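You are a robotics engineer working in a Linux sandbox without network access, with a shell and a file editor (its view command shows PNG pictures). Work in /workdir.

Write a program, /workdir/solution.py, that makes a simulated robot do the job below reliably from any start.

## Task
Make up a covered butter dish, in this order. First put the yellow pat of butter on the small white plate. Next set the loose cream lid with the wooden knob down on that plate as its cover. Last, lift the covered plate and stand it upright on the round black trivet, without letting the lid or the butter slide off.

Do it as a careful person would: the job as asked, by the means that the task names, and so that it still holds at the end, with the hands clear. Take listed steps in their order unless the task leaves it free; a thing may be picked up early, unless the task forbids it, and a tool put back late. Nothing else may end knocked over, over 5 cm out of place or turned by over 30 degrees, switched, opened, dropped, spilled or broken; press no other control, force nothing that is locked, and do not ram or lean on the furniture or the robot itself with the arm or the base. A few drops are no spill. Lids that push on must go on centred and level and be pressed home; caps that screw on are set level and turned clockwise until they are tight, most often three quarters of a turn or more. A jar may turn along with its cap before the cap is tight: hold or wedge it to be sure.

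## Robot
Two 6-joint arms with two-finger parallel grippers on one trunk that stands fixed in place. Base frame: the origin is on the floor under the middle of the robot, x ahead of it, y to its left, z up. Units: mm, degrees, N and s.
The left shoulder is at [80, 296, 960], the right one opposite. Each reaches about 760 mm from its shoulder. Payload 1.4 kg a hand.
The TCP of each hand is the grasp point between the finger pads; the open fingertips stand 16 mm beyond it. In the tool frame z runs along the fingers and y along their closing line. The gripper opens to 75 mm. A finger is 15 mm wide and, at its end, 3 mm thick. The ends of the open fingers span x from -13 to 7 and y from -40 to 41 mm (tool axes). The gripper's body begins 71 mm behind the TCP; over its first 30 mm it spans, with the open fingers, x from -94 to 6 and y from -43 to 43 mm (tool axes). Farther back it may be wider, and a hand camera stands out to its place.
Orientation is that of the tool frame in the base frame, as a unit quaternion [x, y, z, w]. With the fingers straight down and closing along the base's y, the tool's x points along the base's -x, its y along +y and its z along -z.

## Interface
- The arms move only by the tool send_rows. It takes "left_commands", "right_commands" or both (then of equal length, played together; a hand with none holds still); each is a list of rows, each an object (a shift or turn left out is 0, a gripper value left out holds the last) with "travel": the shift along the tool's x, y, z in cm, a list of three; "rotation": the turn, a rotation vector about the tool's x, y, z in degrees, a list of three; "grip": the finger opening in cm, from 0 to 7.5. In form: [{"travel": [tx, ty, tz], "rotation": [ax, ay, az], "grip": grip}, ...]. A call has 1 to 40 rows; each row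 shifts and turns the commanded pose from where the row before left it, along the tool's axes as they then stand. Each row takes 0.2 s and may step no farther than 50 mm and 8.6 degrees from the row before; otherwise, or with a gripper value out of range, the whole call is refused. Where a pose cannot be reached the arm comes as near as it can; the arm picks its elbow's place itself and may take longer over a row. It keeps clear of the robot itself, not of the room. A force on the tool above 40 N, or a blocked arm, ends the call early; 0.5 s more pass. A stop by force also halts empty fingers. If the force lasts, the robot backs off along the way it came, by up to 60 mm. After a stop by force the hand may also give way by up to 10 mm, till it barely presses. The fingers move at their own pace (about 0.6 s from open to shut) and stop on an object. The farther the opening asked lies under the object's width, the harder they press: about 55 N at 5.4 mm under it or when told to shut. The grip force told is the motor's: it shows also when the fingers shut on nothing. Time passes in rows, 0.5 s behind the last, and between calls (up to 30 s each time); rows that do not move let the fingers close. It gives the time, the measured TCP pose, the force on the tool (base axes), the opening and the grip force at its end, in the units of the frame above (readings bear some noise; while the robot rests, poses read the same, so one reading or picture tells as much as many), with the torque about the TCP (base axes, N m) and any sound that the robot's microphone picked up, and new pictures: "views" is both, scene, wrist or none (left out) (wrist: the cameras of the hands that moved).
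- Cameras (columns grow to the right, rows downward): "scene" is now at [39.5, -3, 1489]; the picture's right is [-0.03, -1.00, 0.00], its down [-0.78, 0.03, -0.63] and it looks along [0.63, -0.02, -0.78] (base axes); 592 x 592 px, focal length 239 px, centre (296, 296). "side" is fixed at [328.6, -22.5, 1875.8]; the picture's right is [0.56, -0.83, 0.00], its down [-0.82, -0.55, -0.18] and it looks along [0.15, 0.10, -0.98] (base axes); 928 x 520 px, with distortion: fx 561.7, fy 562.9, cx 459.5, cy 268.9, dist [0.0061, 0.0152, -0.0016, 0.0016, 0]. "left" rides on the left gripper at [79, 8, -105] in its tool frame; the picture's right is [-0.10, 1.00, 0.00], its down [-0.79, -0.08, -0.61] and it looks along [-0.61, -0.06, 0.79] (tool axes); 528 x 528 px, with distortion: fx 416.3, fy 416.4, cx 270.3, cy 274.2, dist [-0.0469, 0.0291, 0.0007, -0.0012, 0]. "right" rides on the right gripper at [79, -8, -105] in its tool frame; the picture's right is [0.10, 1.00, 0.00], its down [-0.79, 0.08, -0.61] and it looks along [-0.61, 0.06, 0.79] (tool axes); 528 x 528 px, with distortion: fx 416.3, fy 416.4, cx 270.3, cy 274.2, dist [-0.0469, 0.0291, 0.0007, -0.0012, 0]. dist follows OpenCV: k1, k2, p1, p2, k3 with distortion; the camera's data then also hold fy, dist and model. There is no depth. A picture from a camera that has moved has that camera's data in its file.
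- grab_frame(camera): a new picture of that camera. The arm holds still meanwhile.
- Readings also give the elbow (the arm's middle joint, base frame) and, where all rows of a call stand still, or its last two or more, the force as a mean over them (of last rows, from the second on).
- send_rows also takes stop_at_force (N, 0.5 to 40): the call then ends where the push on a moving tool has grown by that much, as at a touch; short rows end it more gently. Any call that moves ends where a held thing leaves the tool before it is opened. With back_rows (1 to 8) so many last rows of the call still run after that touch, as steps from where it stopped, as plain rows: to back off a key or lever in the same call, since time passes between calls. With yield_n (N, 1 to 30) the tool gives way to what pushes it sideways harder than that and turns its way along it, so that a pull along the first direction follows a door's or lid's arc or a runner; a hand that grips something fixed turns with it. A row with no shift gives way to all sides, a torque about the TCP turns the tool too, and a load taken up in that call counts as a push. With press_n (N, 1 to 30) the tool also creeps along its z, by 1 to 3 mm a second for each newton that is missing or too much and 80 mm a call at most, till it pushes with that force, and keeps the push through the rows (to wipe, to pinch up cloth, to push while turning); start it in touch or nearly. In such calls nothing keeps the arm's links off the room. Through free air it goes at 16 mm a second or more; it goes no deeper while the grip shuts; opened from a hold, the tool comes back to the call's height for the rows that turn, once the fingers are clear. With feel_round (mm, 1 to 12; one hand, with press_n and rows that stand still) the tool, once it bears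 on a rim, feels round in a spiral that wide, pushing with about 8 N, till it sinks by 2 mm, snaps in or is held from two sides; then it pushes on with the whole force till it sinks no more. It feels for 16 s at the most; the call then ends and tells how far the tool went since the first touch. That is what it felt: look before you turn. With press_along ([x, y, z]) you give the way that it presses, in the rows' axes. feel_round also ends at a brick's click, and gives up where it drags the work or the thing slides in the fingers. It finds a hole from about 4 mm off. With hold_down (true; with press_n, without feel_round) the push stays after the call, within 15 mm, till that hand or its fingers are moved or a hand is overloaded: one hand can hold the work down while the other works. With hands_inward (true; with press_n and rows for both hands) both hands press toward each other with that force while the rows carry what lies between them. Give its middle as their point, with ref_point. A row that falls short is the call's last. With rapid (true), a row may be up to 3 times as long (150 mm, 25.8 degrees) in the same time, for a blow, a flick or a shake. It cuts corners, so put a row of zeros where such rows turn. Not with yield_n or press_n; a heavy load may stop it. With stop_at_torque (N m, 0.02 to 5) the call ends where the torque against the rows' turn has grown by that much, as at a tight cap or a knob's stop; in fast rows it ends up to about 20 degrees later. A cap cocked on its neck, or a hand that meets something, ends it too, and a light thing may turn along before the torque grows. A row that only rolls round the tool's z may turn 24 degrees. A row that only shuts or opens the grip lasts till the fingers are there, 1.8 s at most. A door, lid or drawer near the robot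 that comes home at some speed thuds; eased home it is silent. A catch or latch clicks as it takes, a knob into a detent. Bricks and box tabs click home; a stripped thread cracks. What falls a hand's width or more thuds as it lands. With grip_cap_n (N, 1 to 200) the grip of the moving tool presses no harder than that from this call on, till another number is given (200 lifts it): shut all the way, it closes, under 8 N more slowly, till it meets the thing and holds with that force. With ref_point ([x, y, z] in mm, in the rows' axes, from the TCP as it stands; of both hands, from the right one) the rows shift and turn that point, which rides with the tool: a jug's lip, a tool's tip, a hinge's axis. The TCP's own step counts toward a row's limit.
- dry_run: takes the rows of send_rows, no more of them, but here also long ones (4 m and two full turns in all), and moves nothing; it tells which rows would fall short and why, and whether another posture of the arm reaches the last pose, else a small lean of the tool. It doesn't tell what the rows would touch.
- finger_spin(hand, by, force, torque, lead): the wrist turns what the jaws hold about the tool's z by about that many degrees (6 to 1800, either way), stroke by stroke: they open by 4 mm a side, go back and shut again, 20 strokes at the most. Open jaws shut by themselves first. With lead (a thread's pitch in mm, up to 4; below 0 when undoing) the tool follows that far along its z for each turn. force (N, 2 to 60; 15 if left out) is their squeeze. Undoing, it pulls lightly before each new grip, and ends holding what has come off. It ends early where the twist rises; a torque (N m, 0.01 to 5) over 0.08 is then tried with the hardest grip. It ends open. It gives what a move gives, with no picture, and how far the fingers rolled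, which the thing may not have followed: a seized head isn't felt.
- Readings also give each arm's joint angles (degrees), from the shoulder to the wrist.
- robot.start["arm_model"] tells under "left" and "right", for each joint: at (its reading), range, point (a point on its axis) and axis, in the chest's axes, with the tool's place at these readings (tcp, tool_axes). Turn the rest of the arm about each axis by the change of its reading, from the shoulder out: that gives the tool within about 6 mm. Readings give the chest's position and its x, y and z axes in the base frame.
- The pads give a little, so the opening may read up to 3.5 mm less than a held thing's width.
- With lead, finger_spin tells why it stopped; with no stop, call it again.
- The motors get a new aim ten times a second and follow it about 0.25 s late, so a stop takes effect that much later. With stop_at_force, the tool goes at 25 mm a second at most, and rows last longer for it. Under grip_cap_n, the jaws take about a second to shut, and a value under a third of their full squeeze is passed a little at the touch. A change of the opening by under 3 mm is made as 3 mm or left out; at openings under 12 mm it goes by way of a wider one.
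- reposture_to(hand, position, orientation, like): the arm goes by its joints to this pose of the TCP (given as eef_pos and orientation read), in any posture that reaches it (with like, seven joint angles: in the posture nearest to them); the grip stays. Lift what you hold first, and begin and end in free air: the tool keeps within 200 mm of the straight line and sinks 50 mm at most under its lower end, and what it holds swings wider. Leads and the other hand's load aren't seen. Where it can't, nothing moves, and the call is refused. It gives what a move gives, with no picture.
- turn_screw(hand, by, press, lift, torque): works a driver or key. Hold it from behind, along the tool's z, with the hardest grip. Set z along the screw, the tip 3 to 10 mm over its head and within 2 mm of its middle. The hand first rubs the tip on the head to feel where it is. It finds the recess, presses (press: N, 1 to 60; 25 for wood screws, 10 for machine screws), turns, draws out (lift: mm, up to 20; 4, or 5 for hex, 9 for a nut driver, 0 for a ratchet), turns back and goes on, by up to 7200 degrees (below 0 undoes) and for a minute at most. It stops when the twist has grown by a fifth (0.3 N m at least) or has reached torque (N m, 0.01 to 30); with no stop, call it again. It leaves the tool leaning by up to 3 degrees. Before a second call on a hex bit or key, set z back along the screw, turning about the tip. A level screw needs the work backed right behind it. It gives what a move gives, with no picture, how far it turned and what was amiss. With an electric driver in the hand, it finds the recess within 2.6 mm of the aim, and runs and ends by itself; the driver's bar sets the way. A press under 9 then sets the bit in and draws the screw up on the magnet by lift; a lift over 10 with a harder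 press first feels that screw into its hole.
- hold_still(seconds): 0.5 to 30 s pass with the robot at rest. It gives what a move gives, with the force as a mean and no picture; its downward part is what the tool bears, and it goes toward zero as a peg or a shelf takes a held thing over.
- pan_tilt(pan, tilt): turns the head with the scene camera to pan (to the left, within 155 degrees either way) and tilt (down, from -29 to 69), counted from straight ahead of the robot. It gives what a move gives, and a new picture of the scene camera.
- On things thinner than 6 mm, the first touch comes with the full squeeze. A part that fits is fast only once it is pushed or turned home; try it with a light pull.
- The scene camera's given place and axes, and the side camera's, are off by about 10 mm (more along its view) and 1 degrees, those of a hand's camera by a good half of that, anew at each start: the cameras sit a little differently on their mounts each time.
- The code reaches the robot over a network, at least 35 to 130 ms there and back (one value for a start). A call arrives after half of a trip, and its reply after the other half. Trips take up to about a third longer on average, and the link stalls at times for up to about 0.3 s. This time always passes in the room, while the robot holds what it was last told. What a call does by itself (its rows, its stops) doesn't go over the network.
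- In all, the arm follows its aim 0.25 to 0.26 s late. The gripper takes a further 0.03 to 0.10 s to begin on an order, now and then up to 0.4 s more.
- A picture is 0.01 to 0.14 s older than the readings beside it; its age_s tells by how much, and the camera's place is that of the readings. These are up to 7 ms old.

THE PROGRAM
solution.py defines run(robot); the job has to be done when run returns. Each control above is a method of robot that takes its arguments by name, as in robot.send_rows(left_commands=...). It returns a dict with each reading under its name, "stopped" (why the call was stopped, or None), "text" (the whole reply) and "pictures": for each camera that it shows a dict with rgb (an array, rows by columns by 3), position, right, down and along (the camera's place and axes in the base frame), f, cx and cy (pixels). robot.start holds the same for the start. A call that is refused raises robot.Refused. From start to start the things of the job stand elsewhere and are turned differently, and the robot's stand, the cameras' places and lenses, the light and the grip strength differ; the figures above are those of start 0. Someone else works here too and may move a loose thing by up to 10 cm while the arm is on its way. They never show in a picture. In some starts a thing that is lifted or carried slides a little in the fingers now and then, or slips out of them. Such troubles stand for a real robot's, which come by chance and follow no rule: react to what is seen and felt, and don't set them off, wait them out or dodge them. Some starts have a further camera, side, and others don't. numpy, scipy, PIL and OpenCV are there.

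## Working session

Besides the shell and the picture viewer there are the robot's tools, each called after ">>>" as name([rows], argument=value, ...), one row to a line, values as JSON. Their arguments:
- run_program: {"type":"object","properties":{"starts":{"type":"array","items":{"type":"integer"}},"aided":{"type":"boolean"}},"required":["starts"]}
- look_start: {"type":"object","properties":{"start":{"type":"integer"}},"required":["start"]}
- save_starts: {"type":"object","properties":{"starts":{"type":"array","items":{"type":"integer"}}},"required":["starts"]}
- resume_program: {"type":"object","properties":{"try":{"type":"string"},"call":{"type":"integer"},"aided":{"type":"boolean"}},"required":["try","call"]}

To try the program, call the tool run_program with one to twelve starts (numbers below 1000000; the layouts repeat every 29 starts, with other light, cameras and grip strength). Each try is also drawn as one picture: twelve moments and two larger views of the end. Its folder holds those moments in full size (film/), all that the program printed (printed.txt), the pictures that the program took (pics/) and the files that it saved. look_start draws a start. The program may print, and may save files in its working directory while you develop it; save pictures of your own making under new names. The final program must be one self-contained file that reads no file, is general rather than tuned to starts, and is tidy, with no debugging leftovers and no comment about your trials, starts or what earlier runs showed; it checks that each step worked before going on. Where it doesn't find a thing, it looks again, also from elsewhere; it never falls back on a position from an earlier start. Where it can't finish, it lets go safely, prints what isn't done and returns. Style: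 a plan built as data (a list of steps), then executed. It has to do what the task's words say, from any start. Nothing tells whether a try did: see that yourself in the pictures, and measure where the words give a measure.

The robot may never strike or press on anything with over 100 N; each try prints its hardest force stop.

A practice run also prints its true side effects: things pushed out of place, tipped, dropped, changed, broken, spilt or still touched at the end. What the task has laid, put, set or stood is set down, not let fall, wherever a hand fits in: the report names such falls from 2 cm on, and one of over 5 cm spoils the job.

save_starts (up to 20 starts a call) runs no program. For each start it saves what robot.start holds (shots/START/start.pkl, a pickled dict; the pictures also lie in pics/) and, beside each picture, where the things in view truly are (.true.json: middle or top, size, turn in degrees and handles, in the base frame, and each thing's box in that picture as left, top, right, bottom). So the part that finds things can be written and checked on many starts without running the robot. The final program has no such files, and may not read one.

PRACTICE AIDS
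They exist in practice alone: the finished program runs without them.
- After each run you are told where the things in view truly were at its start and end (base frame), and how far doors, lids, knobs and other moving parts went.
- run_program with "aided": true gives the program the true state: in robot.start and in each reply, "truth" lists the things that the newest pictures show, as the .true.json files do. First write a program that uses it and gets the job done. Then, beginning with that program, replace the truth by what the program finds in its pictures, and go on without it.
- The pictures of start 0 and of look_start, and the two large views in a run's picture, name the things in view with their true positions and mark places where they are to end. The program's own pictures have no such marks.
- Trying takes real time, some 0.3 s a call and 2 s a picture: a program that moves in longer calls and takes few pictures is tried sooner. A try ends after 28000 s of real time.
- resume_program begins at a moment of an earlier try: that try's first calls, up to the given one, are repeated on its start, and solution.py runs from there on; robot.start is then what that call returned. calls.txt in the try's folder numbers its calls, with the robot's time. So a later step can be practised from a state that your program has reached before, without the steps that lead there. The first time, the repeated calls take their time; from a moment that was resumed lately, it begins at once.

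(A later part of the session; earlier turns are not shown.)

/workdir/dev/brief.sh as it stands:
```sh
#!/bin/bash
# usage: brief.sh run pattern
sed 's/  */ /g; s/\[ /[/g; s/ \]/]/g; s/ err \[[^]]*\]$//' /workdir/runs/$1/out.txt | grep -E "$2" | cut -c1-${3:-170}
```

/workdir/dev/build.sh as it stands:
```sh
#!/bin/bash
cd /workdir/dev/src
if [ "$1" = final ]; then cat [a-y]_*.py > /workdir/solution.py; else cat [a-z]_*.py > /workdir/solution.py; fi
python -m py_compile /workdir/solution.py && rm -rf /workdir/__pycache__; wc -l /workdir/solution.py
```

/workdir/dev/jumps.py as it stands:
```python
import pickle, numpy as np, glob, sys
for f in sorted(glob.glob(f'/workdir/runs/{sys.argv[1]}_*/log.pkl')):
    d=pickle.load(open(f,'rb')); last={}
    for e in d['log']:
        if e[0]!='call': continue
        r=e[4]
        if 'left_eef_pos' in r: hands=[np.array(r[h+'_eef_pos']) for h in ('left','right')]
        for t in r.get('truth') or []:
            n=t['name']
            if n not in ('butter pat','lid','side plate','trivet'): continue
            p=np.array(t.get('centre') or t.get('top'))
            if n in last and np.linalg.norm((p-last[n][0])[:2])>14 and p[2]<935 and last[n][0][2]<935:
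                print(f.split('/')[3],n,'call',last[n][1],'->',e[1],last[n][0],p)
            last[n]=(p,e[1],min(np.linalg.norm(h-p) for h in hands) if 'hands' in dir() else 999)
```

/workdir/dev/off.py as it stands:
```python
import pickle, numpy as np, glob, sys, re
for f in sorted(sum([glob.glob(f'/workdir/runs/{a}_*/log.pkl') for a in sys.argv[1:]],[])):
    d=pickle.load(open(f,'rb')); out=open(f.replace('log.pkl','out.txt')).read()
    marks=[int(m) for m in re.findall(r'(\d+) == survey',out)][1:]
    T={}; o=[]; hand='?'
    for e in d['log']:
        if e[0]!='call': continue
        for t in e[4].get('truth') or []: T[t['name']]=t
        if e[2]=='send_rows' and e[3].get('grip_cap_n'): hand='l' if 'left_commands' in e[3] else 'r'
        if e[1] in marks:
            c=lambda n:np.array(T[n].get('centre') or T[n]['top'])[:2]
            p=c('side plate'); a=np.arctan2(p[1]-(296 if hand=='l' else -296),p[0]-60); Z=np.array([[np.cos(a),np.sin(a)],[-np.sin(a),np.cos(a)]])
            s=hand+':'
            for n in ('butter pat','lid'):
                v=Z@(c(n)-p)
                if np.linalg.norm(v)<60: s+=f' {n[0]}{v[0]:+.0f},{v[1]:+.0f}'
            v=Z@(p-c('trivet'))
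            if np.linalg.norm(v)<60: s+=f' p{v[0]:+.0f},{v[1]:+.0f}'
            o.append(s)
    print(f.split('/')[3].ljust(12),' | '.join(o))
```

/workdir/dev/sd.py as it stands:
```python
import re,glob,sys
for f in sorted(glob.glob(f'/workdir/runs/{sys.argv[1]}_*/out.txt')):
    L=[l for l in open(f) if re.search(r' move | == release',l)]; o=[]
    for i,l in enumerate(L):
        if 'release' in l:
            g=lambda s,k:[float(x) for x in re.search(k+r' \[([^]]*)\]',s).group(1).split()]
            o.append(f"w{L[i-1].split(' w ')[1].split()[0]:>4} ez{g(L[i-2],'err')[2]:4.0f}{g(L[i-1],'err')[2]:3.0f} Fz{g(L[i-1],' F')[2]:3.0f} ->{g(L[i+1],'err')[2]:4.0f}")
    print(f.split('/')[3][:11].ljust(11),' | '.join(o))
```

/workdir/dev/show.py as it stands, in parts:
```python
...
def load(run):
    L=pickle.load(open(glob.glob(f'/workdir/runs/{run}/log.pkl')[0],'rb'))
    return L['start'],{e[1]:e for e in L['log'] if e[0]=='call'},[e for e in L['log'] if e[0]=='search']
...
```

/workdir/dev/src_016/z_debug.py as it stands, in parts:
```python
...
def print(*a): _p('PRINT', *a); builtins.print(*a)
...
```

>>> run_program(starts=[29,31,37,38,40,41,42,44,45,47], aided=true)

```text
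start 29: the program ran to its end; ended at 209 s after 136 calls; force stops 0; side effects: none; picture: runs/017_start29/film.png
truly, at the start (base frame, mm): butter pat middle [548.0, -188.0, 921.0]; butter plate top [430.0, -11.0, 916.0], turned -93.0 degrees; lid middle [454.0, 220.0, 932.0], turned -90.0 degrees; side plate middle [430.0, -11.0, 920.0], turned -93.0 degrees; trivet top [765.0, 25.0, 928.0], turned 69.0 degrees; oven mode dial middle [324.0, -462.0, 817.0], turned to 0.0 degrees (shut 0.0, open 270.0); white pie dish middle [499.0, 470.0, 932.0], turned -90.0 degrees; cherry pie middle [499.0, 470.0, 939.0], turned -90.0 degrees; baking unit top drawer middle [581.0, 140.0, 744.0], slid to 0.0 (shut 0.0, open 420.0); front left hob knob middle [488.0, -528.0, 924.0], turned to 0.0 degrees (shut 0.0, open 180.0); back left hob knob middle [488.0, -618.0, 924.0], turned to 0.0 degrees (shut 0.0, open 180.0)
truly, at the end (base frame, mm): butter pat middle [758.0, 26.0, 945.0]; butter plate top [761.0, 25.0, 934.0], turned -75.0 degrees; lid middle [760.0, 26.0, 964.0], turned -99.0 degrees; side plate middle [761.0, 25.0, 938.0], turned -75.0 degrees; trivet top [765.0, 25.0, 928.0], turned 69.0 degrees; oven mode dial middle [324.0, -462.0, 817.0], turned to 0.0 degrees (shut 0.0, open 270.0); cherry pie middle [499.0, 470.0, 939.0], turned -90.0 degrees; white pie dish middle [499.0, 470.0, 932.0], turned -90.0 degrees; front left hob knob middle [488.0, -528.0, 924.0], turned to 0.0 degrees (shut 0.0, open 180.0); back left hob knob middle [488.0, -618.0, 924.0], turned to 0.0 degrees (shut 0.0, open 180.0); back right hob knob middle [488.0, -708.0, 924.0], turned to 0.0 degrees (shut 0.0, open 180.0); pastry strip middle [400.0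, 797.0, 916.0]; pastry strip middle [447.0, 796.0, 916.0]; oven temperature dial middle [324.0, -802.0, 817.0], turned to 0.0 degrees (shut 0.0, open 260.0); pastry strip middle [491.0, 800.0, 916.0]; front right hob knob middle [488.0, -798.0, 924.0], turned to 0.0 degrees (shut 0.0, open 180.0)
truly, parts that move: oven mode dial turns from 0 (shut) to 270 (open) degrees: 0 at the start, 0 to 0 on the way, 0 at the end; baking unit top drawer slides from 0 (shut) to 420 (open) mm: 0 at the start, 0 to 0 on the way, 0 at the end; front left hob knob turns from 0 (shut) to 180 (open) degrees: 0 at the start, 0 to 0 on the way, 0 at the end; back left hob knob turns from 0 (shut) to 180 (open) degrees: 0 at the start, 0 to 0 on the way, 0 at the end; back right hob knob turns from 0 (shut) to 180 (open) degrees: 0 at the start, 0 to 0 on the way, 0 at the end; oven temperature dial turns from 0 (shut) to 260 (open) degrees: 0 at the start, 0 to 0 on the way, 0 at the end; front right hob knob turns from 0 (shut) to 180 (open) degrees: 0 at the start, 0 to 0 on the way, 0 at the end
The covered dish is on the trivet.

start 31: the program ran to its end; ended at 203 s after 145 calls; force stops 0; side effects: none; picture: runs/017_start31/film.png
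truly, at the start (base frame, mm): butter pat middle [524.0, -120.0, 921.0]; butter plate top [470.0, 142.0, 916.0], turned -8.0 degrees; lid middle [539.0, 320.0, 932.0], turned -90.0 degrees; side plate middle [470.0, 142.0, 920.0], turned -8.0 degrees; trivet top [800.0, 57.0, 928.0], turned 120.0 degrees; oven mode dial middle [324.0, -362.0, 817.0], turned to 0.0 degrees (shut 0.0, open 270.0); front left hob knob middle [488.0, -428.0, 924.0], turned to 0.0 degrees (shut 0.0, open 180.0); baking unit top drawer middle [581.0, 240.0, 744.0], slid to 0.0 (shut 0.0, open 420.0); back left hob knob middle [488.0, -518.0, 924.0], turned to 0.0 degrees (shut 0.0, open 180.0); back right hob knob middle [488.0, -608.0, 924.0], turned to 0.0 degrees (shut 0.0, open 180.0); cherry pie middle [584.0, 570.0, 939.0], turned -90.0 degrees; hob grate middle [724.0, -384.0, 931.0], turned -90.0 degrees
truly, at the end (base frame, mm): butter pat middle [799.0, 59.0, 945.0]; butter plate top [796.0, 57.0, 934.0], turned -5.0 degrees; lid middle [796.0, 59.0, 964.0], turned -108.0 degrees; side plate middle [796.0, 57.0, 938.0], turned -5.0 degrees; trivet top [800.0, 57.0, 928.0], turned 120.0 degrees; oven mode dial middle [324.0, -362.0, 817.0], turned to 0.0 degrees (shut 0.0, open 270.0); front left hob knob middle [488.0, -428.0, 924.0], turned to 0.0 degrees (shut 0.0, open 180.0); back left hob knob middle [488.0, -518.0, 924.0], turned to 0.0 degrees (shut 0.0, open 180.0); back right hob knob middle [488.0, -608.0, 924.0], turned to 0.0 degrees (shut 0.0, open 180.0); oven temperature dial middle [324.0, -702.0, 817.0], turned to 0.0 degrees (shut 0.0, open 260.0); front right hob knob middle [488.0, -698.0, 924.0], turned to 0.0 degrees (shut 0.0, open 180.0); cherry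 pie middle [584.0, 570.0, 939.0], turned -90.0 degrees; white pie dish middle [584.0, 570.0, 932.0], turned -90.0 degrees
truly, parts that move: oven mode dial turns from 0 (shut) to 270 (open) degrees: 0 at the start, 0 to 0 on the way, 0 at the end; front left hob knob turns from 0 (shut) to 180 (open) degrees: 0 at the start, 0 to 0 on the way, 0 at the end; baking unit top drawer slides from 0 (shut) to 420 (open) mm: 0 at the start, 0 to 0 on the way, 0 at the end; back left hob knob turns from 0 (shut) to 180 (open) degrees: 0 at the start, 0 to 0 on the way, 0 at the end; back right hob knob turns from 0 (shut) to 180 (open) degrees: 0 at the start, 0 to 0 on the way, 0 at the end; oven temperature dial turns from 0 (shut) to 260 (open) degrees: 0 at the start, 0 to 0 on the way, 0 at the end; front right hob knob turns from 0 (shut) to 180 (open) degrees: 0 at the start, 0 to 0 on the way, 0 at the end
The covered dish is on the trivet.

start 37: the program ran to its end; ended at 203 s after 141 calls; force stops 0; side effects: none; picture: runs/017_start37/film.png
truly, at the start (base frame, mm): butter pat middle [537.0, -361.0, 921.0]; butter plate top [499.0, -183.0, 916.0], turned -62.0 degrees; lid middle [568.0, 20.0, 932.0], turned -90.0 degrees; side plate middle [499.0, -183.0, 920.0], turned -62.0 degrees; trivet top [770.0, -135.0, 928.0], turned -172.0 degrees; oven mode dial middle [324.0, -662.0, 817.0], turned to 0.0 degrees (shut 0.0, open 270.0); front left hob knob middle [488.0, -728.0, 924.0], turned to 0.0 degrees (shut 0.0, open 180.0); white pie dish middle [613.0, 270.0, 932.0], turned -90.0 degrees; cherry pie middle [613.0, 270.0, 939.0], turned -90.0 degrees; back left hob knob middle [488.0, -818.0, 924.0], turned to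 0.0 degrees (shut 0.0, open 180.0); back right hob knob middle [488.0, -908.0, 924.0], turned to 0.0 degrees (shut 0.0, open 180.0); pastry strip middle [514.0, 597.0, 916.0]; oven temperature dial middle [324.0, -1002.0, 817.0], turned to 0.0 degrees (shut 0.0, open 260.0); pastry strip middle [561.0, 596.0, 916.0]; oven door middle [353.0, -832.0, 530.0], turned to -0.0 degrees (shut 0.0, open 88.0); baking unit top drawer middle [581.0, -60.0, 744.0], slid to 0.0 (shut 0.0, open 420.0)
truly, at the end (base frame, mm): butter pat middle [761.0, -130.0, 945.0]; butter plate top [764.0, -133.0, 934.0], turned -63.0 degrees; lid middle [761.0, -132.0, 963.0], turned -108.0 degrees; side plate middle [764.0, -133.0, 938.0], turned -63.0 degrees; trivet top [770.0, -135.0, 928.0], turned -172.0 degrees; oven mode dial middle [324.0, -662.0, 817.0], turned to 0.0 degrees (shut 0.0, open 270.0); pastry strip middle [514.0, 597.0, 916.0]; pastry strip middle [561.0, 596.0, 916.0]; front left hob knob middle [488.0, -728.0, 924.0], turned to 0.0 degrees (shut 0.0, open 180.0); pastry strip middle [605.0, 600.0, 916.0]; cherry pie middle [613.0, 270.0, 939.0], turned -90.0 degrees; white pie dish middle [613.0, 270.0, 932.0], turned -90.0 degrees; pastry strip middle [654.0, 597.0, 916.0]; back left hob knob middle [488.0, -818.0, 924.0], turned to 0.0 degrees (shut 0.0, open 180.0)
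truly, parts that move: oven mode dial turns from 0 (shut) to 270 (open) degrees: 0 at the start, 0 to 0 on the way, 0 at the end; front left hob knob turns from 0 (shut) to 180 (open) degrees: 0 at the start, 0 to 0 on the way, 0 at the end; back left hob knob turns from 0 (shut) to 180 (open) degrees: 0 at the start, 0 to 0 on the way, 0 at the end; back right hob knob turns from 0 (shut) to 180 (open) degrees: 0 at the start, 0 to 0 on the way, 0 at the end; oven temperature dial turns from 0 (shut) to 260 (open) degrees: 0 at the start, 0 to 0 on the way, 0 at the end; oven door turns from 0 (shut) to 88 (open) degrees: -0 at the start, -0 to -0 on the way, -0 at the end; baking unit top drawer slides from 0 (shut) to 420 (open) mm: 0 at the start, 0 to 0 on the way, 0 at the end
The covered dish is on the trivet.

start 38: the program ran to its end; ended at 274 s after 190 calls; force stops 0; side effects: none; picture: runs/017_start38/film.png
truly, at the start (base frame, mm): butter pat middle [392.0, -210.0, 921.0]; butter plate top [531.0, -59.0, 916.0], turned 86.0 degrees; lid middle [528.0, 170.0, 932.0], turned -90.0 degrees; side plate middle [531.0, -59.0, 920.0], turned 86.0 degrees; trivet top [745.0, -142.0, 928.0], turned 9.0 degrees; oven mode dial middle [274.0, -512.0, 817.0], turned to 0.0 degrees (shut 0.0, open 270.0); front left hob knob middle [438.0, -578.0, 924.0], turned to 0.0 degrees (shut 0.0, open 180.0); back left hob knob middle [438.0, -668.0, 924.0], turned to 0.0 degrees (shut 0.0, open 180.0); cherry pie middle [573.0, 420.0, 939.0], turned -90.0 degrees; white pie dish middle [573.0, 420.0, 932.0], turned -90.0 degrees; baking unit top drawer middle [531.0, 90.0, 744.0], slid to 0.0 (shut 0.0, open 420.0)
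truly, at the end (base frame, mm): butter pat middle [741.0, -139.0, 945.0]; butter plate top [736.0, -139.0, 934.0], turned 74.0 degrees; lid middle [731.0, -138.0, 964.0], turned -126.0 degrees; side plate middle [736.0, -139.0, 938.0], turned 74.0 degrees; trivet top [745.0, -142.0, 928.0], turned 9.0 degrees; oven mode dial middle [274.0, -512.0, 817.0], turned to 0.0 degrees (shut 0.0, open 270.0); front left hob knob middle [438.0, -578.0, 924.0], turned to 0.0 degrees (shut 0.0, open 180.0); back left hob knob middle [438.0, -668.0, 924.0], turned to 0.0 degrees (shut 0.0, open 180.0); cherry pie middle [573.0, 420.0, 939.0], turned -90.0 degrees; white pie dish middle [573.0, 420.0, 932.0], turned -90.0 degrees; back right hob knob middle [438.0, -758.0, 924.0], turned to 0.0 degrees (shut 0.0, open 180.0); pastry strip middle [474.0, 747.0, 916.0]; pastry strip middle [521.0, 746.0, 916.0]; oven temperature dial middle [274.0, -852.0, 817.0], turned to 0.0 degrees (shut 0.0, open 260.0); front right hob knob middle [438.0, -848.0, 924.0], turned to 0.0 degrees (shut 0.0, open 180.0)
truly, parts that move: oven mode dial turns from 0 (shut) to 270 (open) degrees: 0 at the start, 0 to 0 on the way, 0 at the end; front left hob knob turns from 0 (shut) to 180 (open) degrees: 0 at the start, 0 to 0 on the way, 0 at the end; back left hob knob turns from 0 (shut) to 180 (open) degrees: 0 at the start, 0 to 0 on the way, 0 at the end; baking unit top drawer slides from 0 (shut) to 420 (open) mm: 0 at the start, 0 to 0 on the way, 0 at the end; back right hob knob turns from 0 (shut) to 180 (open) degrees: 0 at the start, 0 to 0 on the way, 0 at the end; front right hob knob turns from 0 (shut) to 180 (open) degrees: 0 at the start, 0 to 0 on the way, 0 at the end; oven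 temperature dial turns from 0 (shut) to 260 (open) degrees: 0 at the start, 0 to 0 on the way, 0 at the end
Setback: the left arm was stopped: stopped in row 11 (left hand): the held thing left the tool; the commanded pose is now the measured one
The covered dish is on the trivet.

start 40: the program ran to its end; ended at 196 s after 137 calls; force stops 0; side effects: none; picture: runs/017_start40/film.png
truly, at the start (base frame, mm): butter pat middle [460.0, -260.0, 921.0]; butter plate top [464.0, -62.0, 916.0], turned -92.0 degrees; lid middle [463.0, 170.0, 932.0], turned -90.0 degrees; side plate middle [464.0, -62.0, 920.0], turned -92.0 degrees; trivet top [675.0, -111.0, 928.0], turned -11.0 degrees; oven mode dial middle [374.0, -512.0, 817.0], turned to 0.0 degrees (shut 0.0, open 270.0); white pie dish middle [508.0, 420.0, 932.0], turned -90.0 degrees; cherry pie middle [508.0, 420.0, 939.0], turned -90.0 degrees; baking unit top drawer middle [631.0, 90.0, 744.0], slid to 0.0 (shut 0.0, open 420.0); trivet middle [675.0, -111.0, 919.0], turned -11.0 degrees; back left hob knob middle [538.0, -668.0, 924.0], turned to 0.0 degrees (shut 0.0, open 180.0)
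truly, at the end (base frame, mm): butter pat middle [669.0, -111.0, 945.0]; butter plate top [667.0, -111.0, 934.0], turned -84.0 degrees; lid middle [669.0, -110.0, 963.0], turned -102.0 degrees; side plate middle [667.0, -111.0, 938.0], turned -84.0 degrees; trivet top [675.0, -111.0, 928.0], turned -11.0 degrees; oven mode dial middle [374.0, -512.0, 817.0], turned to 0.0 degrees (shut 0.0, open 270.0); cherry pie middle [508.0, 419.0, 939.0], turned -89.0 degrees; white pie dish middle [508.0, 420.0, 932.0], turned -90.0 degrees; front left hob knob middle [538.0, -578.0, 924.0], turned to 0.0 degrees (shut 0.0, open 180.0); pastry strip middle [409.0, 747.0, 916.0]; pastry strip middle [456.0, 746.0, 916.0]; back left hob knob middle [538.0, -668.0, 924.0], turned to 0.0 degrees (shut 0.0, open 180.0); pastry strip middle [500.0, 750.0, 916.0]; pastry strip middle [549.0, 747.0, 916.0]; back right hob knob middle [538.0, -758.0, 924.0], turned to 0.0 degrees (shut 0.0, open 180.0)
truly, parts that move: oven mode dial turns from 0 (shut) to 270 (open) degrees: 0 at the start, 0 to 0 on the way, 0 at the end; baking unit top drawer slides from 0 (shut) to 420 (open) mm: 0 at the start, 0 to 0 on the way, 0 at the end; back left hob knob turns from 0 (shut) to 180 (open) degrees: 0 at the start, 0 to 0 on the way, 0 at the end; back right hob knob turns from 0 (shut) to 180 (open) degrees: 0 at the start, 0 to 0 on the way, 0 at the end; front left hob knob turns from 0 (shut) to 180 (open) degrees: 0 at the start, 0 to 0 on the way, 0 at the end
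The covered dish is on the trivet.

start 41: the program ran to its end; ended at 246 s after 168 calls; force stops 0; side effects: none; picture: runs/017_start41/film.png
truly, at the start (base frame, mm): butter pat middle [573.0, -176.0, 921.0]; butter plate top [428.0, 16.0, 916.0], turned -24.0 degrees; lid middle [530.0, 220.0, 932.0], turned -90.0 degrees; side plate middle [428.0, 16.0, 920.0], turned -24.0 degrees; trivet top [745.0, -78.0, 928.0], turned 19.0 degrees; oven mode dial middle [324.0, -462.0, 817.0], turned to 0.0 degrees (shut 0.0, open 270.0); baking unit top drawer middle [581.0, 140.0, 744.0], slid to 0.0 (shut 0.0, open 420.0); cherry pie middle [575.0, 470.0, 939.0], turned -90.0 degrees; back left hob knob middle [488.0, -618.0, 924.0], turned to 0.0 degrees (shut 0.0, open 180.0)
truly, at the end (base frame, mm): butter pat middle [740.0, -78.0, 945.0]; butter plate top [741.0, -77.0, 934.0], turned -48.0 degrees; lid middle [742.0, -77.0, 963.0], turned -139.0 degrees; side plate middle [741.0, -77.0, 938.0], turned -48.0 degrees; trivet top [745.0, -78.0, 928.0], turned 19.0 degrees; oven mode dial middle [324.0, -462.0, 817.0], turned to 0.0 degrees (shut 0.0, open 270.0); front left hob knob middle [488.0, -528.0, 924.0], turned to 0.0 degrees (shut 0.0, open 180.0); back left hob knob middle [488.0, -618.0, 924.0], turned to 0.0 degrees (shut 0.0, open 180.0); cherry pie middle [575.0, 470.0, 939.0], turned -90.0 degrees; white pie dish middle [575.0, 470.0, 932.0], turned -90.0 degrees; back right hob knob middle [488.0, -708.0, 924.0], turned to 0.0 degrees (shut 0.0, open 180.0); oven temperature dial middle [324.0, -802.0, 817.0], turned to 0.0 degrees (shut 0.0, open 260.0); pastry strip middle [475.0, 797.0, 916.0]; front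 right hob knob middle [488.0, -798.0, 924.0], turned to 0.0 degrees (shut 0.0, open 180.0)
truly, parts that move: oven mode dial turns from 0 (shut) to 270 (open) degrees: 0 at the start, 0 to 0 on the way, 0 at the end; baking unit top drawer slides from 0 (shut) to 420 (open) mm: 0 at the start, 0 to 0 on the way, 0 at the end; back left hob knob turns from 0 (shut) to 180 (open) degrees: 0 at the start, 0 to 0 on the way, 0 at the end; back right hob knob turns from 0 (shut) to 180 (open) degrees: 0 at the start, 0 to 0 on the way, 0 at the end; front left hob knob turns from 0 (shut) to 180 (open) degrees: 0 at the start, 0 to 0 on the way, 0 at the end; front right hob knob turns from 0 (shut) to 180 (open) degrees: 0 at the start, 0 to 0 on the way, 0 at the end; oven temperature dial turns from 0 (shut) to 260 (open) degrees: 0 at the start, 0 to 0 on the way, 0 at the end
Setback: the left arm was stopped: stopped in row 7 (left hand): the held thing left the tool; the commanded pose is now the measured one
The covered dish is on the trivet.

start 42: the program ran to its end; ended at 201 s after 141 calls; force stops 0; side effects: none; picture: runs/017_start42/film.png
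truly, at the start (base frame, mm): butter pat middle [489.0, -130.0, 921.0]; butter plate top [442.0, 97.0, 916.0], turned 83.0 degrees; lid middle [490.0, 353.0, 932.0], turned -90.0 degrees; side plate middle [442.0, 97.0, 920.0], turned 83.0 degrees; trivet top [699.0, 155.0, 928.0], turned 18.0 degrees; oven mode dial middle [324.0, -362.0, 817.0], turned to 0.0 degrees (shut 0.0, open 270.0); front left hob knob middle [488.0, -428.0, 924.0], turned to 0.0 degrees (shut 0.0, open 180.0); baking unit top drawer middle [581.0, 240.0, 744.0], slid to 0.0 (shut 0.0, open 420.0); back left hob knob middle [488.0, -518.0, 924.0], turned to 0.0 degrees (shut 0.0, open 180.0); trivet middle [699.0, 155.0, 919.0], turned 18.0 degrees; back right hob knob middle [488.0, -608.0, 924.0], turned to 0.0 degrees (shut 0.0, open 180.0); cherry pie middle [535.0, 603.0, 939.0], turned -90.0 degrees
truly, at the end (base frame, mm): butter pat middle [691.0, 154.0, 945.0]; butter plate top [691.0, 154.0, 934.0], turned 98.0 degrees; lid middle [688.0, 157.0, 964.0], turned -109.0 degrees; side plate middle [691.0, 154.0, 938.0], turned 98.0 degrees; trivet top [699.0, 155.0, 928.0], turned 18.0 degrees; oven mode dial middle [324.0, -362.0, 817.0], turned to 0.0 degrees (shut 0.0, open 270.0); front left hob knob middle [488.0, -428.0, 924.0], turned to 0.0 degrees (shut 0.0, open 180.0); back left hob knob middle [488.0, -518.0, 924.0], turned to 0.0 degrees (shut 0.0, open 180.0); back right hob knob middle [488.0, -608.0, 924.0], turned to 0.0 degrees (shut 0.0, open 180.0); cherry pie middle [535.0, 603.0, 939.0], turned -90.0 degrees; oven temperature dial middle [324.0, -702.0, 817.0], turned to 0.0 degrees (shut 0.0, open 260.0); white pie dish middle [535.0, 603.0, 932.0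], turned -90.0 degrees; front right hob knob middle [488.0, -698.0, 924.0], turned to 0.0 degrees (shut 0.0, open 180.0)
truly, parts that move: oven mode dial turns from 0 (shut) to 270 (open) degrees: 0 at the start, 0 to 0 on the way, 0 at the end; front left hob knob turns from 0 (shut) to 180 (open) degrees: 0 at the start, 0 to 0 on the way, 0 at the end; baking unit top drawer slides from 0 (shut) to 420 (open) mm: 0 at the start, 0 to 0 on the way, 0 at the end; back left hob knob turns from 0 (shut) to 180 (open) degrees: 0 at the start, 0 to 0 on the way, 0 at the end; back right hob knob turns from 0 (shut) to 180 (open) degrees: 0 at the start, 0 to 0 on the way, 0 at the end; oven temperature dial turns from 0 (shut) to 260 (open) degrees: 0 at the start, 0 to 0 on the way, 0 at the end; front right hob knob turns from 0 (shut) to 180 (open) degrees: 0 at the start, 0 to 0 on the way, 0 at the end
The covered dish is on the trivet.

start 44: the program ran to its end; ended at 210 s after 141 calls; force stops 0; side effects: none; picture: runs/017_start44/film.png
truly, at the start (base frame, mm): butter pat middle [505.0, -149.0, 921.0]; butter plate top [568.0, 16.0, 916.0], turned 153.0 degrees; lid middle [590.0, 245.0, 932.0], turned -90.0 degrees; side plate middle [568.0, 16.0, 920.0], turned 153.0 degrees; trivet top [790.0, -88.0, 928.0], turned 4.0 degrees; oven mode dial middle [424.0, -362.0, 817.0], turned to 0.0 degrees (shut 0.0, open 270.0); front left hob knob middle [588.0, -428.0, 924.0], turned to 0.0 degrees (shut 0.0, open 180.0); back left hob knob middle [588.0, -518.0, 924.0], turned to 0.0 degrees (shut 0.0, open 180.0); white pie dish middle [635.0, 495.0, 932.0], turned -90.0 degrees; cherry pie middle [635.0, 495.0, 939.0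], turned -90.0 degrees; baking unit top drawer middle [681.0, 240.0, 744.0], slid to 0.0 (shut 0.0, open 420.0); back right hob knob middle [588.0, -608.0, 924.0], turned to 0.0 degrees (shut 0.0, open 180.0); oven temperature dial middle [424.0, -702.0, 817.0], turned to 0.0 degrees (shut 0.0, open 260.0); oven door middle [453.0, -532.0, 530.0], turned to -0.0 degrees (shut 0.0, open 88.0); hob grate middle [824.0, -384.0, 931.0], turned -90.0 degrees; front right hob knob middle [588.0, -698.0, 924.0], turned to 0.0 degrees (shut 0.0, open 180.0)
truly, at the end (base frame, mm): butter pat middle [785.0, -87.0, 945.0]; butter plate top [785.0, -87.0, 934.0], turned 138.0 degrees; lid middle [786.0, -87.0, 964.0], turned -124.0 degrees; side plate middle [785.0, -87.0, 938.0], turned 138.0 degrees; trivet top [790.0, -88.0, 928.0], turned 4.0 degrees; oven mode dial middle [424.0, -362.0, 817.0], turned to 0.0 degrees (shut 0.0, open 270.0); front left hob knob middle [588.0, -428.0, 924.0], turned to 0.0 degrees (shut 0.0, open 180.0); back left hob knob middle [588.0, -518.0, 924.0], turned to 0.0 degrees (shut 0.0, open 180.0); oven temperature dial middle [424.0, -702.0, 817.0], turned to 0.0 degrees (shut 0.0, open 260.0); back right hob knob middle [588.0, -608.0, 924.0], turned to 0.0 degrees (shut 0.0, open 180.0); cherry pie middle [635.0, 495.0, 939.0], turned -90.0 degrees; white pie dish middle [635.0, 495.0, 932.0], turned -90.0 degrees; front right hob knob middle [588.0, -698.0, 924.0], turned to 0.0 degrees (shut 0.0, open 180.0)
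truly, parts that move: oven mode dial turns from 0 (shut) to 270 (open) degrees: 0 at the start, 0 to 0 on the way, 0 at the end; front left hob knob turns from 0 (shut) to 180 (open) degrees: 0 at the start, 0 to 0 on the way, 0 at the end; back left hob knob turns from 0 (shut) to 180 (open) degrees: 0 at the start, 0 to 0 on the way, 0 at the end; baking unit top drawer slides from 0 (shut) to 420 (open) mm: 0 at the start, 0 to 0 on the way, 0 at the end; back right hob knob turns from 0 (shut) to 180 (open) degrees: 0 at the start, 0 to 0 on the way, 0 at the end; oven temperature dial turns from 0 (shut) to 260 (open) degrees: 0 at the start, 0 to 0 on the way, 0 at the end; oven door turns from 0 (shut) to 88 (open) degrees: -0 at the start, -0 to -0 on the way, -0 at the end; front right hob knob turns from 0 (shut) to 180 (open) degrees: 0 at the start, 0 to 0 on the way, 0 at the end
The covered dish is on the trivet.

start 45: the program ran to its end; ended at 199 s after 139 calls; force stops 0; side effects: none; picture: runs/017_start45/film.png
truly, at the start (base frame, mm): butter pat middle [606.0, -63.0, 921.0]; butter plate top [446.0, 69.0, 916.0], turned -107.0 degrees; lid middle [581.0, 270.0, 932.0], turned -90.0 degrees; side plate middle [446.0, 69.0, 920.0], turned -107.0 degrees; trivet top [765.0, 12.0, 928.0], turned 163.0 degrees; oven mode dial middle [274.0, -412.0, 817.0], turned to 0.0 degrees (shut 0.0, open 270.0); front left hob knob middle [438.0, -478.0, 924.0], turned to 0.0 degrees (shut 0.0, open 180.0); back left hob knob middle [438.0, -568.0, 924.0], turned to 0.0 degrees (shut 0.0, open 180.0); back right hob knob middle [438.0, -658.0, 924.0], turned to 0.0 degrees (shut 0.0, open 180.0); oven temperature dial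 middle [274.0, -752.0, 817.0], turned to 0.0 degrees (shut 0.0, open 260.0); front right hob knob middle [438.0, -748.0, 924.0], turned to 0.0 degrees (shut 0.0, open 180.0); baking unit top drawer middle [531.0, 190.0, 744.0], slid to 0.0 (shut 0.0, open 420.0); cherry pie middle [626.0, 520.0, 939.0], turned -90.0 degrees; white pie dish middle [626.0, 520.0, 932.0], turned -90.0 degrees
truly, at the end (base frame, mm): butter pat middle [757.0, 13.0, 945.0]; butter plate top [761.0, 13.0, 934.0], turned -99.0 degrees; lid middle [764.0, 18.0, 964.0], turned -115.0 degrees; side plate middle [761.0, 13.0, 938.0], turned -99.0 degrees; trivet top [765.0, 12.0, 928.0], turned 163.0 degrees; oven mode dial middle [274.0, -412.0, 817.0], turned to 0.0 degrees (shut 0.0, open 270.0); front left hob knob middle [438.0, -478.0, 924.0], turned to 0.0 degrees (shut 0.0, open 180.0); back left hob knob middle [438.0, -568.0, 924.0], turned to 0.0 degrees (shut 0.0, open 180.0); back right hob knob middle [438.0, -658.0, 924.0], turned to 0.0 degrees (shut 0.0, open 180.0); oven temperature dial middle [274.0, -752.0, 817.0], turned to 0.0 degrees (shut 0.0, open 260.0); front right hob knob middle [438.0, -748.0, 924.0], turned to 0.0 degrees (shut 0.0, open 180.0); cherry pie middle [626.0, 520.0, 939.0], turned -90.0 degrees; white pie dish middle [626.0, 520.0, 932.0], turned -90.0 degrees
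truly, parts that move: oven mode dial turns from 0 (shut) to 270 (open) degrees: 0 at the start, 0 to 0 on the way, 0 at the end; front left hob knob turns from 0 (shut) to 180 (open) degrees: 0 at the start, 0 to 0 on the way, 0 at the end; back left hob knob turns from 0 (shut) to 180 (open) degrees: 0 at the start, 0 to 0 on the way, 0 at the end; back right hob knob turns from 0 (shut) to 180 (open) degrees: 0 at the start, 0 to 0 on the way, 0 at the end; oven temperature dial turns from 0 (shut) to 260 (open) degrees: 0 at the start, 0 to 0 on the way, 0 at the end; front right hob knob turns from 0 (shut) to 180 (open) degrees: 0 at the start, 0 to 0 on the way, 0 at the end; baking unit top drawer slides from 0 (shut) to 420 (open) mm: 0 at the start, 0 to 0 on the way, 0 at the end
The covered dish is on the trivet.

start 47: the program ran to its end; ended at 195 s after 139 calls; force stops 0; side effects: none; picture: runs/017_start47/film.png
truly, at the start (base frame, mm): butter pat middle [505.0, -89.0, 921.0]; butter plate top [537.0, 193.0, 916.0], turned 87.0 degrees; lid middle [513.0, 370.0, 932.0], turned -90.0 degrees; side plate middle [537.0, 193.0, 920.0], turned 87.0 degrees; trivet top [817.0, 133.0, 928.0], turned -123.0 degrees; back left hob knob middle [438.0, -468.0, 924.0], turned to 0.0 degrees (shut 0.0, open 180.0); front left hob knob middle [438.0, -378.0, 924.0], turned to 0.0 degrees (shut 0.0, open 180.0); back right hob knob middle [438.0, -558.0, 924.0], turned to 0.0 degrees (shut 0.0, open 180.0); oven mode dial middle [274.0, -312.0, 817.0], turned to 0.0 degrees (shut 0.0, open 270.0); oven temperature dial middle [274.0, -652.0, 817.0], turned to 0.0 degrees (shut 0.0, open 260.0); baking unit top drawer middle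 [531.0, 290.0, 744.0], slid to 0.0 (shut 0.0, open 420.0); cherry pie middle [558.0, 620.0, 939.0], turned -90.0 degrees; white pie dish middle [558.0, 620.0, 932.0], turned -90.0 degrees
truly, at the end (base frame, mm): butter pat middle [813.0, 129.0, 945.0]; butter plate top [813.0, 132.0, 934.0], turned 87.0 degrees; lid middle [810.0, 131.0, 964.0], turned -109.0 degrees; side plate middle [813.0, 132.0, 938.0], turned 87.0 degrees; trivet top [817.0, 133.0, 928.0], turned -123.0 degrees; back left hob knob middle [438.0, -468.0, 924.0], turned to 0.0 degrees (shut 0.0, open 180.0); front left hob knob middle [438.0, -378.0, 924.0], turned to 0.0 degrees (shut 0.0, open 180.0); back right hob knob middle [438.0, -558.0, 924.0], turned to 0.0 degrees (shut 0.0, open 180.0); oven mode dial middle [274.0, -312.0, 817.0], turned to 0.0 degrees (shut 0.0, open 270.0); oven temperature dial middle [274.0, -652.0, 817.0], turned to 0.0 degrees (shut 0.0, open 260.0); front right hob knob middle [438.0, -648.0, 924.0], turned to 0.0 degrees (shut 0.0, open 180.0); cherry pie middle [558.0, 620.0, 939.0], turned -90.0 degrees; white pie dish middle [558.0, 620.0, 932.0], turned -90.0 degrees
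truly, parts that move: back left hob knob turns from 0 (shut) to 180 (open) degrees: 0 at the start, 0 to 0 on the way, 0 at the end; front left hob knob turns from 0 (shut) to 180 (open) degrees: 0 at the start, 0 to 0 on the way, 0 at the end; back right hob knob turns from 0 (shut) to 180 (open) degrees: 0 at the start, 0 to 0 on the way, 0 at the end; oven mode dial turns from 0 (shut) to 270 (open) degrees: 0 at the start, 0 to 0 on the way, 0 at the end; oven temperature dial turns from 0 (shut) to 260 (open) degrees: 0 at the start, 0 to 0 on the way, 0 at the end; baking unit top drawer slides from 0 (shut) to 420 (open) mm: 0 at the start, 0 to 0 on the way, 0 at the end; baking unit middle drawer slides from 0 (shut) to 420 (open) mm: 0 at the start, 0 to 0 on the way, 0 at the end; front right hob knob turns from 0 (shut) to 180 (open) degrees: 0 at the start, 0 to 0 on the way, 0 at the end
The covered dish is on the trivet.
```

```bash
cd /workdir/dev; python - <<'E'
import pickle,glob
for f in sorted(glob.glob('/workdir/runs/01[3-7]_*/log.pkl')):
    d=pickle.load(open(f,'rb')); last={}
    for e in d['log']:
        if e[0]!='call': continue
        for t in e[4].get('truth') or []:
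            n=t['name']
            if n in ('butter pat','lid','side plate','butter plate'): continue
            v=(tuple(t.get('centre') or t.get('top') or ()),t.get('yaw',t.get('turn')),'centre' in t)
            k=(n,v[2])
            if 'pastry' not in n and k in last and last[k]!=v: print(f.split('/')[3],e[1],n,last[k][:2],v[:2],e[4].get('left_eef_pos'),e[4].get('time_s'))
            last[k]=v
E
python off.py 017; python sd.py 017; python jumps.py 017; for r in 38 41; do ./brief.sh 017_start$r '== (take|surv)|!!|note (lid|butter).*ASKEW' 110; done
```

```text
016_start32 130 trivet ((811.0, 105.0, 928.0), 10.0) ((811.0, 105.0, 928.0), 9.0) [725.4, 117.0, 967.9] 179.9
016_start32 130 trivet ((811.0, 105.0, 919.0), 10.0) ((811.0, 105.0, 919.0), 9.0) [725.4, 117.0, 967.9] 179.9
016_start32 135 trivet ((811.0, 105.0, 928.0), 9.0) ((811.0, 105.0, 928.0), 10.0) [686.9, 127.4, 984.2] 186.8
016_start32 135 trivet ((811.0, 105.0, 919.0), 9.0) ((811.0, 105.0, 919.0), 10.0) [686.9, 127.4, 984.2] 186.8
017_start29  r: b-1,+3 | l: b-2,-1 l-1,+1 | l: b-3,-0 l-1,+1 p-4,-1
017_start31  r: b+4,-1 | l: b+2,+3 l+0,+2 | l: b+2,+3 l+0,+2 p-4,-1
017_start37  r: b-2,+4 | r: b-2,+4 l-4,-2 | r: b-2,+4 l-3,+2 p-5,+3
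017_start38  r: b+4,-2 | l: b+3,+2 | r: b+4,-1 | r: b+5,-0 l-1,+0 | r: b+5,-1 l-5,+2 p-8,+5
017_start40  r: b+1,+1 | l: b+1,+1 l+0,+1 | l: b+2,+1 l+1,+2 p-7,-4
017_start41  r: b-1,-1 | l: b+1,-1 | l: b+1,-1 l+2,+3 | r: b-1,-1 l+1,-1 p-4,+2
017_start42  r: b+1,+1 | l: b-0,+1 l-3,+3 | l: b+0,+0 l-4,+2 p-8,-3
017_start44  r: b-1,+1 | l: b+0,-1 l+2,+1 | r: b+0,+0 l+1,-0 p-5,+2
017_start45  r: b-2,+3 | l: b-4,-1 l+1,+3 | l: b-4,-1 l+1,+6 p-4,-1
017_start47  l: b+1,-3 | l: b+1,-3 l-1,+1 | l: b+1,-3 l-3,-2 p-4,-2
017_start29 w36.9 ez   0  2 Fz  2 ->  -2 | w20.5 ez   0  2 Fz  3 ->  -1 | w 2.3 ez  -1  3 Fz  2 ->  -5
017_start31 w36.8 ez  -1  3 Fz  1 ->  -5 | w20.5 ez   0  1 Fz  2 ->  -1 | w 1.9 ez   1  4 Fz -0 ->   4
017_start37 w42.7 ez   1 -1 Fz  3 ->  -4 | w20.5 ez  -2 -1 Fz  2 ->   1 | w 2.2 ez  -2  2 Fz  0 ->  -2
017_start38 w34.8 ez   1  3 Fz  2 ->   0 | w 0.0 ez   0  6 Fz  0 ->  -0 | w20.4 ez  -1 -1 Fz  0 ->  -0 | w20.4 ez  -2  2 Fz  3 ->   1 | w 2.7 ez  -1  3 Fz  3 ->  -2
017_start40 w36.9 ez   0  2 Fz  4 ->  -2 | w20.5 ez  -0  1 Fz  2 ->   0 | w 1.9 ez  -2  1 Fz  2 ->  -5
017_start41 w42.6 ez  -0  2 Fz  3 ->  -2 | w 0.0 ez  -1 -5 Fz  0 ->  -2 | w20.4 ez   2  1 Fz  3 ->  -1 | w 1.6 ez  -2  3 Fz  3 ->  -8
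017_start42 w37.8 ez   0  2 Fz  2 ->  -6 | w20.1 ez  -2  1 Fz  3 ->   1 | w 1.6 ez   2  0 Fz  2 ->  -4
017_start44 w36.8 ez  -0  1 Fz -0 ->   4 | w20.4 ez  -2  2 Fz  2 ->   0 | w 2.3 ez  -0  3 Fz  2 ->   5
017_start45 w43.0 ez   0 -2 Fz  3 ->   1 | w19.9 ez  -2  2 Fz  3 ->  -3 | w 2.5 ez  -1  2 Fz  3 ->  -4
017_start47 w42.5 ez  -2  1 Fz  2 ->   0 | w20.3 ez   1  1 Fz  2 ->  -0 | w 2.3 ez  -4  3 Fz  1 ->  -9
0 == survey []
2 == take ['put the butter on the plate']
39 == survey []
42 == take ['cover the plate with the lid']
62 !! [('stopped', 'stopped in row 11 (left hand): the held thing left the tool; the commanded pose is now the
67 == survey []
70 == take ['set the lid aside']
101 == survey []
103 == take ['cover the plate with the lid']
137 == survey []
140 == take ['stand the covered plate on the trivet']
187 == survey []
0 == survey []
5 == take ['put the butter on the plate']
42 == survey []
45 == take ['cover the plate with the lid']
65 !! [('stopped', 'stopped in row 7 (left hand): the held thing left the tool; the commanded pose is now the 
70 == survey []
73 == take ['cover the plate with the lid']
109 == survey []
112 == take ['stand the covered plate on the trivet']
165 == survey []
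```

```bash
cd /workdir/dev; python - <<'E'
import pickle
d=pickle.load(open('/workdir/runs/017_start40/log.pkl','rb'))
print([(t['name'],t.get('centre'),t.get('yaw',t.get('turn'))) for t in d['start']['truth'] if 'pie' in t['name']], d['start']['left_eef_pos'])
for e in d['log']:
    if e[0]=='call' and e[1]<7: print(e[1],e[2],e[4].get('time_s'),e[4].get('left_eef_pos'),e[4].get('left_ft_force'),[(t.get('centre'),t.get('yaw',t.get('turn'))) for t in e[4].get('truth') or [] if 'pie' in t['name']])
E
./brief.sh 017_start40 'move' 120 | head -3; ./brief.sh 017_start41 '^1[1-6][0-9] .*(move|hold)' 120 | sed -n '14,50p' | cut -c1-110
```

```text
[('white pie dish', [508.0, 420.0, 932.0], -90.0), ('cherry pie', [508.0, 420.0, 939.0], -90.0)] [307.0, 300.0, 866.8]
1 send_rows 1.8 [307.8, 299.1, 1000.1] [0.5, 0.0, -2.9] [([508.0, 419.0, 939.0], -89.0), ([508.0, 420.0, 932.0], -90.0)]
2 send_rows 4.8 [237.9, 462.2, 1033.6] [2.7, 0.6, 0.4] [([508.0, 419.0, 939.0], -89.0), ([508.0, 420.0, 932.0], -90.0)]
3 send_rows 6.6 [237.9, 462.2, 1033.6] [2.5, 0.8, 2.1] [([508.0, 419.0, 939.0], -89.0), ([508.0, 420.0, 932.0], -90.0)]
4 send_rows 9.4 [237.9, 462.2, 1033.6] [2.2, 1.2, 2.2] [([508.0, 419.0, 939.0], -89.0), ([508.0, 420.0, 932.0], -90.0)]
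5 pan_tilt 10.6 [237.9, 462.2, 1033.6] [2.4, -0.1, 0.5] [([508.0, 419.0, 939.0], -89.0), ([508.0, 420.0, 932.0], -90.0)]
6 send_rows 13.2 [237.9, 462.2, 1033.6] [2.1, 1.6, 0.9] [([508.0, 419.0, 939.0], -89.0), ([508.0, 420.0, 932.0], -90.0)]
1 move l [307 300 1005] by [0 0 138] err [0.8 -0.9 -4.9] 0.9 F [0.5 -0. -2.9] w 74.9 m21
2 move l [238 461 1030] by [56 166 30] err [-0.4 1.6 3.5] 0.5 F [2.4 -1.4 0.4] w 74.9 m43
3 move r [305 -303 1005] by [0 0 121] err [-0.7 -0.8 -0.5] 0.2 F [-5.9 0. -3.3] w 74.9 m20
135 move r [368 -36 961] by [0 0 35] err [2.3 0. -1.] 0.1 F [0.8 -0.2 -6.3] w 2.2 m92
137 hold [-2.6 21. 80.3] up [-0.8 49.8 -28.3] at [431.3 14.2 934.5] tilt 3.2 (3) -true [1.3 -1.8 -5.5] True
138 move r [417 -33 966] by [39 -27 5] err [-0.2 -0.3 2.2] 0.4 F [-4.4 1.7 -4.2] w 1.6 m90
140 hold [-2.3 19.2 83.4] up [-1.5 50.3 -27.3] at [483.3 12.9 939.5] tilt 3.9 (3) -true [0.3 -3.1 -5.5] True
141 move r [465 -36 968] by [39 -29 0] err [0.2 0.6 0.4] 0.3 F [-4.9 0.8 -4.4] w 1.6 m89
143 hold [-2.5 19.2 83.1] up [-1.4 50.3 -27.4] at [534.3 6. 941.1] tilt 3.3 (3) -true [0.3 -4. -5.9] True
144 move r [515 -44 966] by [39 -32 -2] err [1.7 -0.9 1.4] 0.4 F [-6.2 0.8 -3.5] w 1.6 m88
146 hold [-2.4 19.3 83.2] up [-1.5 50.3 -27.4] at [589.4 -6.8 945.2] tilt 2.1 (2) -true [1.4 -2.8 -2.8] True
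147 move r [566 -58 964] by [38 -34 -6] err [2.9 -1.9 2.9] 0.5 F [-6.5 0.9 -3.3] w 1.6 m80
149 hold [-2.5 19.5 83.5] up [-1.4 50.1 -27.8] at [645. -25.8 942.9] tilt 0.7 (1) -true [2. -2.8 -2.1] True
150 move r [617 -78 963] by [37 -35 -4] err [1.1 -0.8 0.7] 0.6 F [-8.8 1.1 -3.6] w 1.6 m69
152 hold [-2.4 19.3 83.1] up [-1.5 50.2 -27.6] at [695.5 -50.3 939.7] tilt 0.4 (1) -true [1.5 -3.3 -2.3] True
153 move r [664 -102 962] by [36 -37 -1] err [0.1 -0.7 -2.1] 0.5 F [-6.1 0. -2.8] w 1.6 m57
155 hold [-2.3 19.2 82.9] up [-1.5 50.3 -27.4] at [742.8 -78.8 935.5] tilt 0.7 (1) -true [0.8 -3.8 -2.5] True
157 hold [-2.3 19.1 82.7] up [-1.5 50.3 -27.4] at [742.7 -79. 935.4] tilt 0.7 (1) -true [0.7 -4. -2.6] True
158 move r [665 -102 954] by [0 1 -5] err [1.4 -0.6 1.5] 0.3 F [-0. 0.2 -0.5] w 1.6 m58
159 move r [665 -102 954] by [-1 1 -2] err [-0.6 -1.1 -2.8] 0.4 F [-3.7 0.3 -1.4] w 1.6 m58
160 move r [665 -102 954] by [1 1 3] err [-0.3 -0.3 -1.8] 0.3 F [0.7 0.1 -5.5] w 1.6 m58
161 move r [665 -102 947] by [-2 0 -9] err [-0.2 1.2 3.] 0.7 F [0.1 -0. 3.] w 1.6 m59
163 move r [634 -110 967] by [-31 0 17] err [-1.7 0.9 -8.] 1.3 F [2.2 -0.2 -0.1] w 15.6 m68
164 move r [571 -131 1017] by [-65 -1 58] err [0.2 1. 2.6] 0.3 F [5.5 0.4 0.4] w 15.6 m81
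166 move l [238 461 1030] by [44 169 -82] err [-1.7 -2.7 -0.2] 0.9 F [0.3 0.7 0.2] w 75.0 m40
167 move r [238 -461 1030] by [-25 -470 11] err [0.9 0.2 0.1] 0.4 F [4. 1.3 1.9] w 15.6 m41
```

```bash
cd /workdir/dev; cp -r src src_017; ./build.sh final; grep -nE 'open\(|pickle|truth|builtins|debug|TODO' /workdir/solution.py; tail -c 400 /workdir/solution.py
```

```text
1272 /workdir/solution.py
)
                self.covered = self.covered or step is STEPS['lid']
                self.carry()
                self.release()
            except (Setback, self.robot.Refused) as setback:
                print('Setback:', setback)
        print('Not done: ' + '; '.join(step.words for step in left) if left else 'The covered dish is on the trivet.')


def run(robot):
    Job(robot).execute(PLAN)
```

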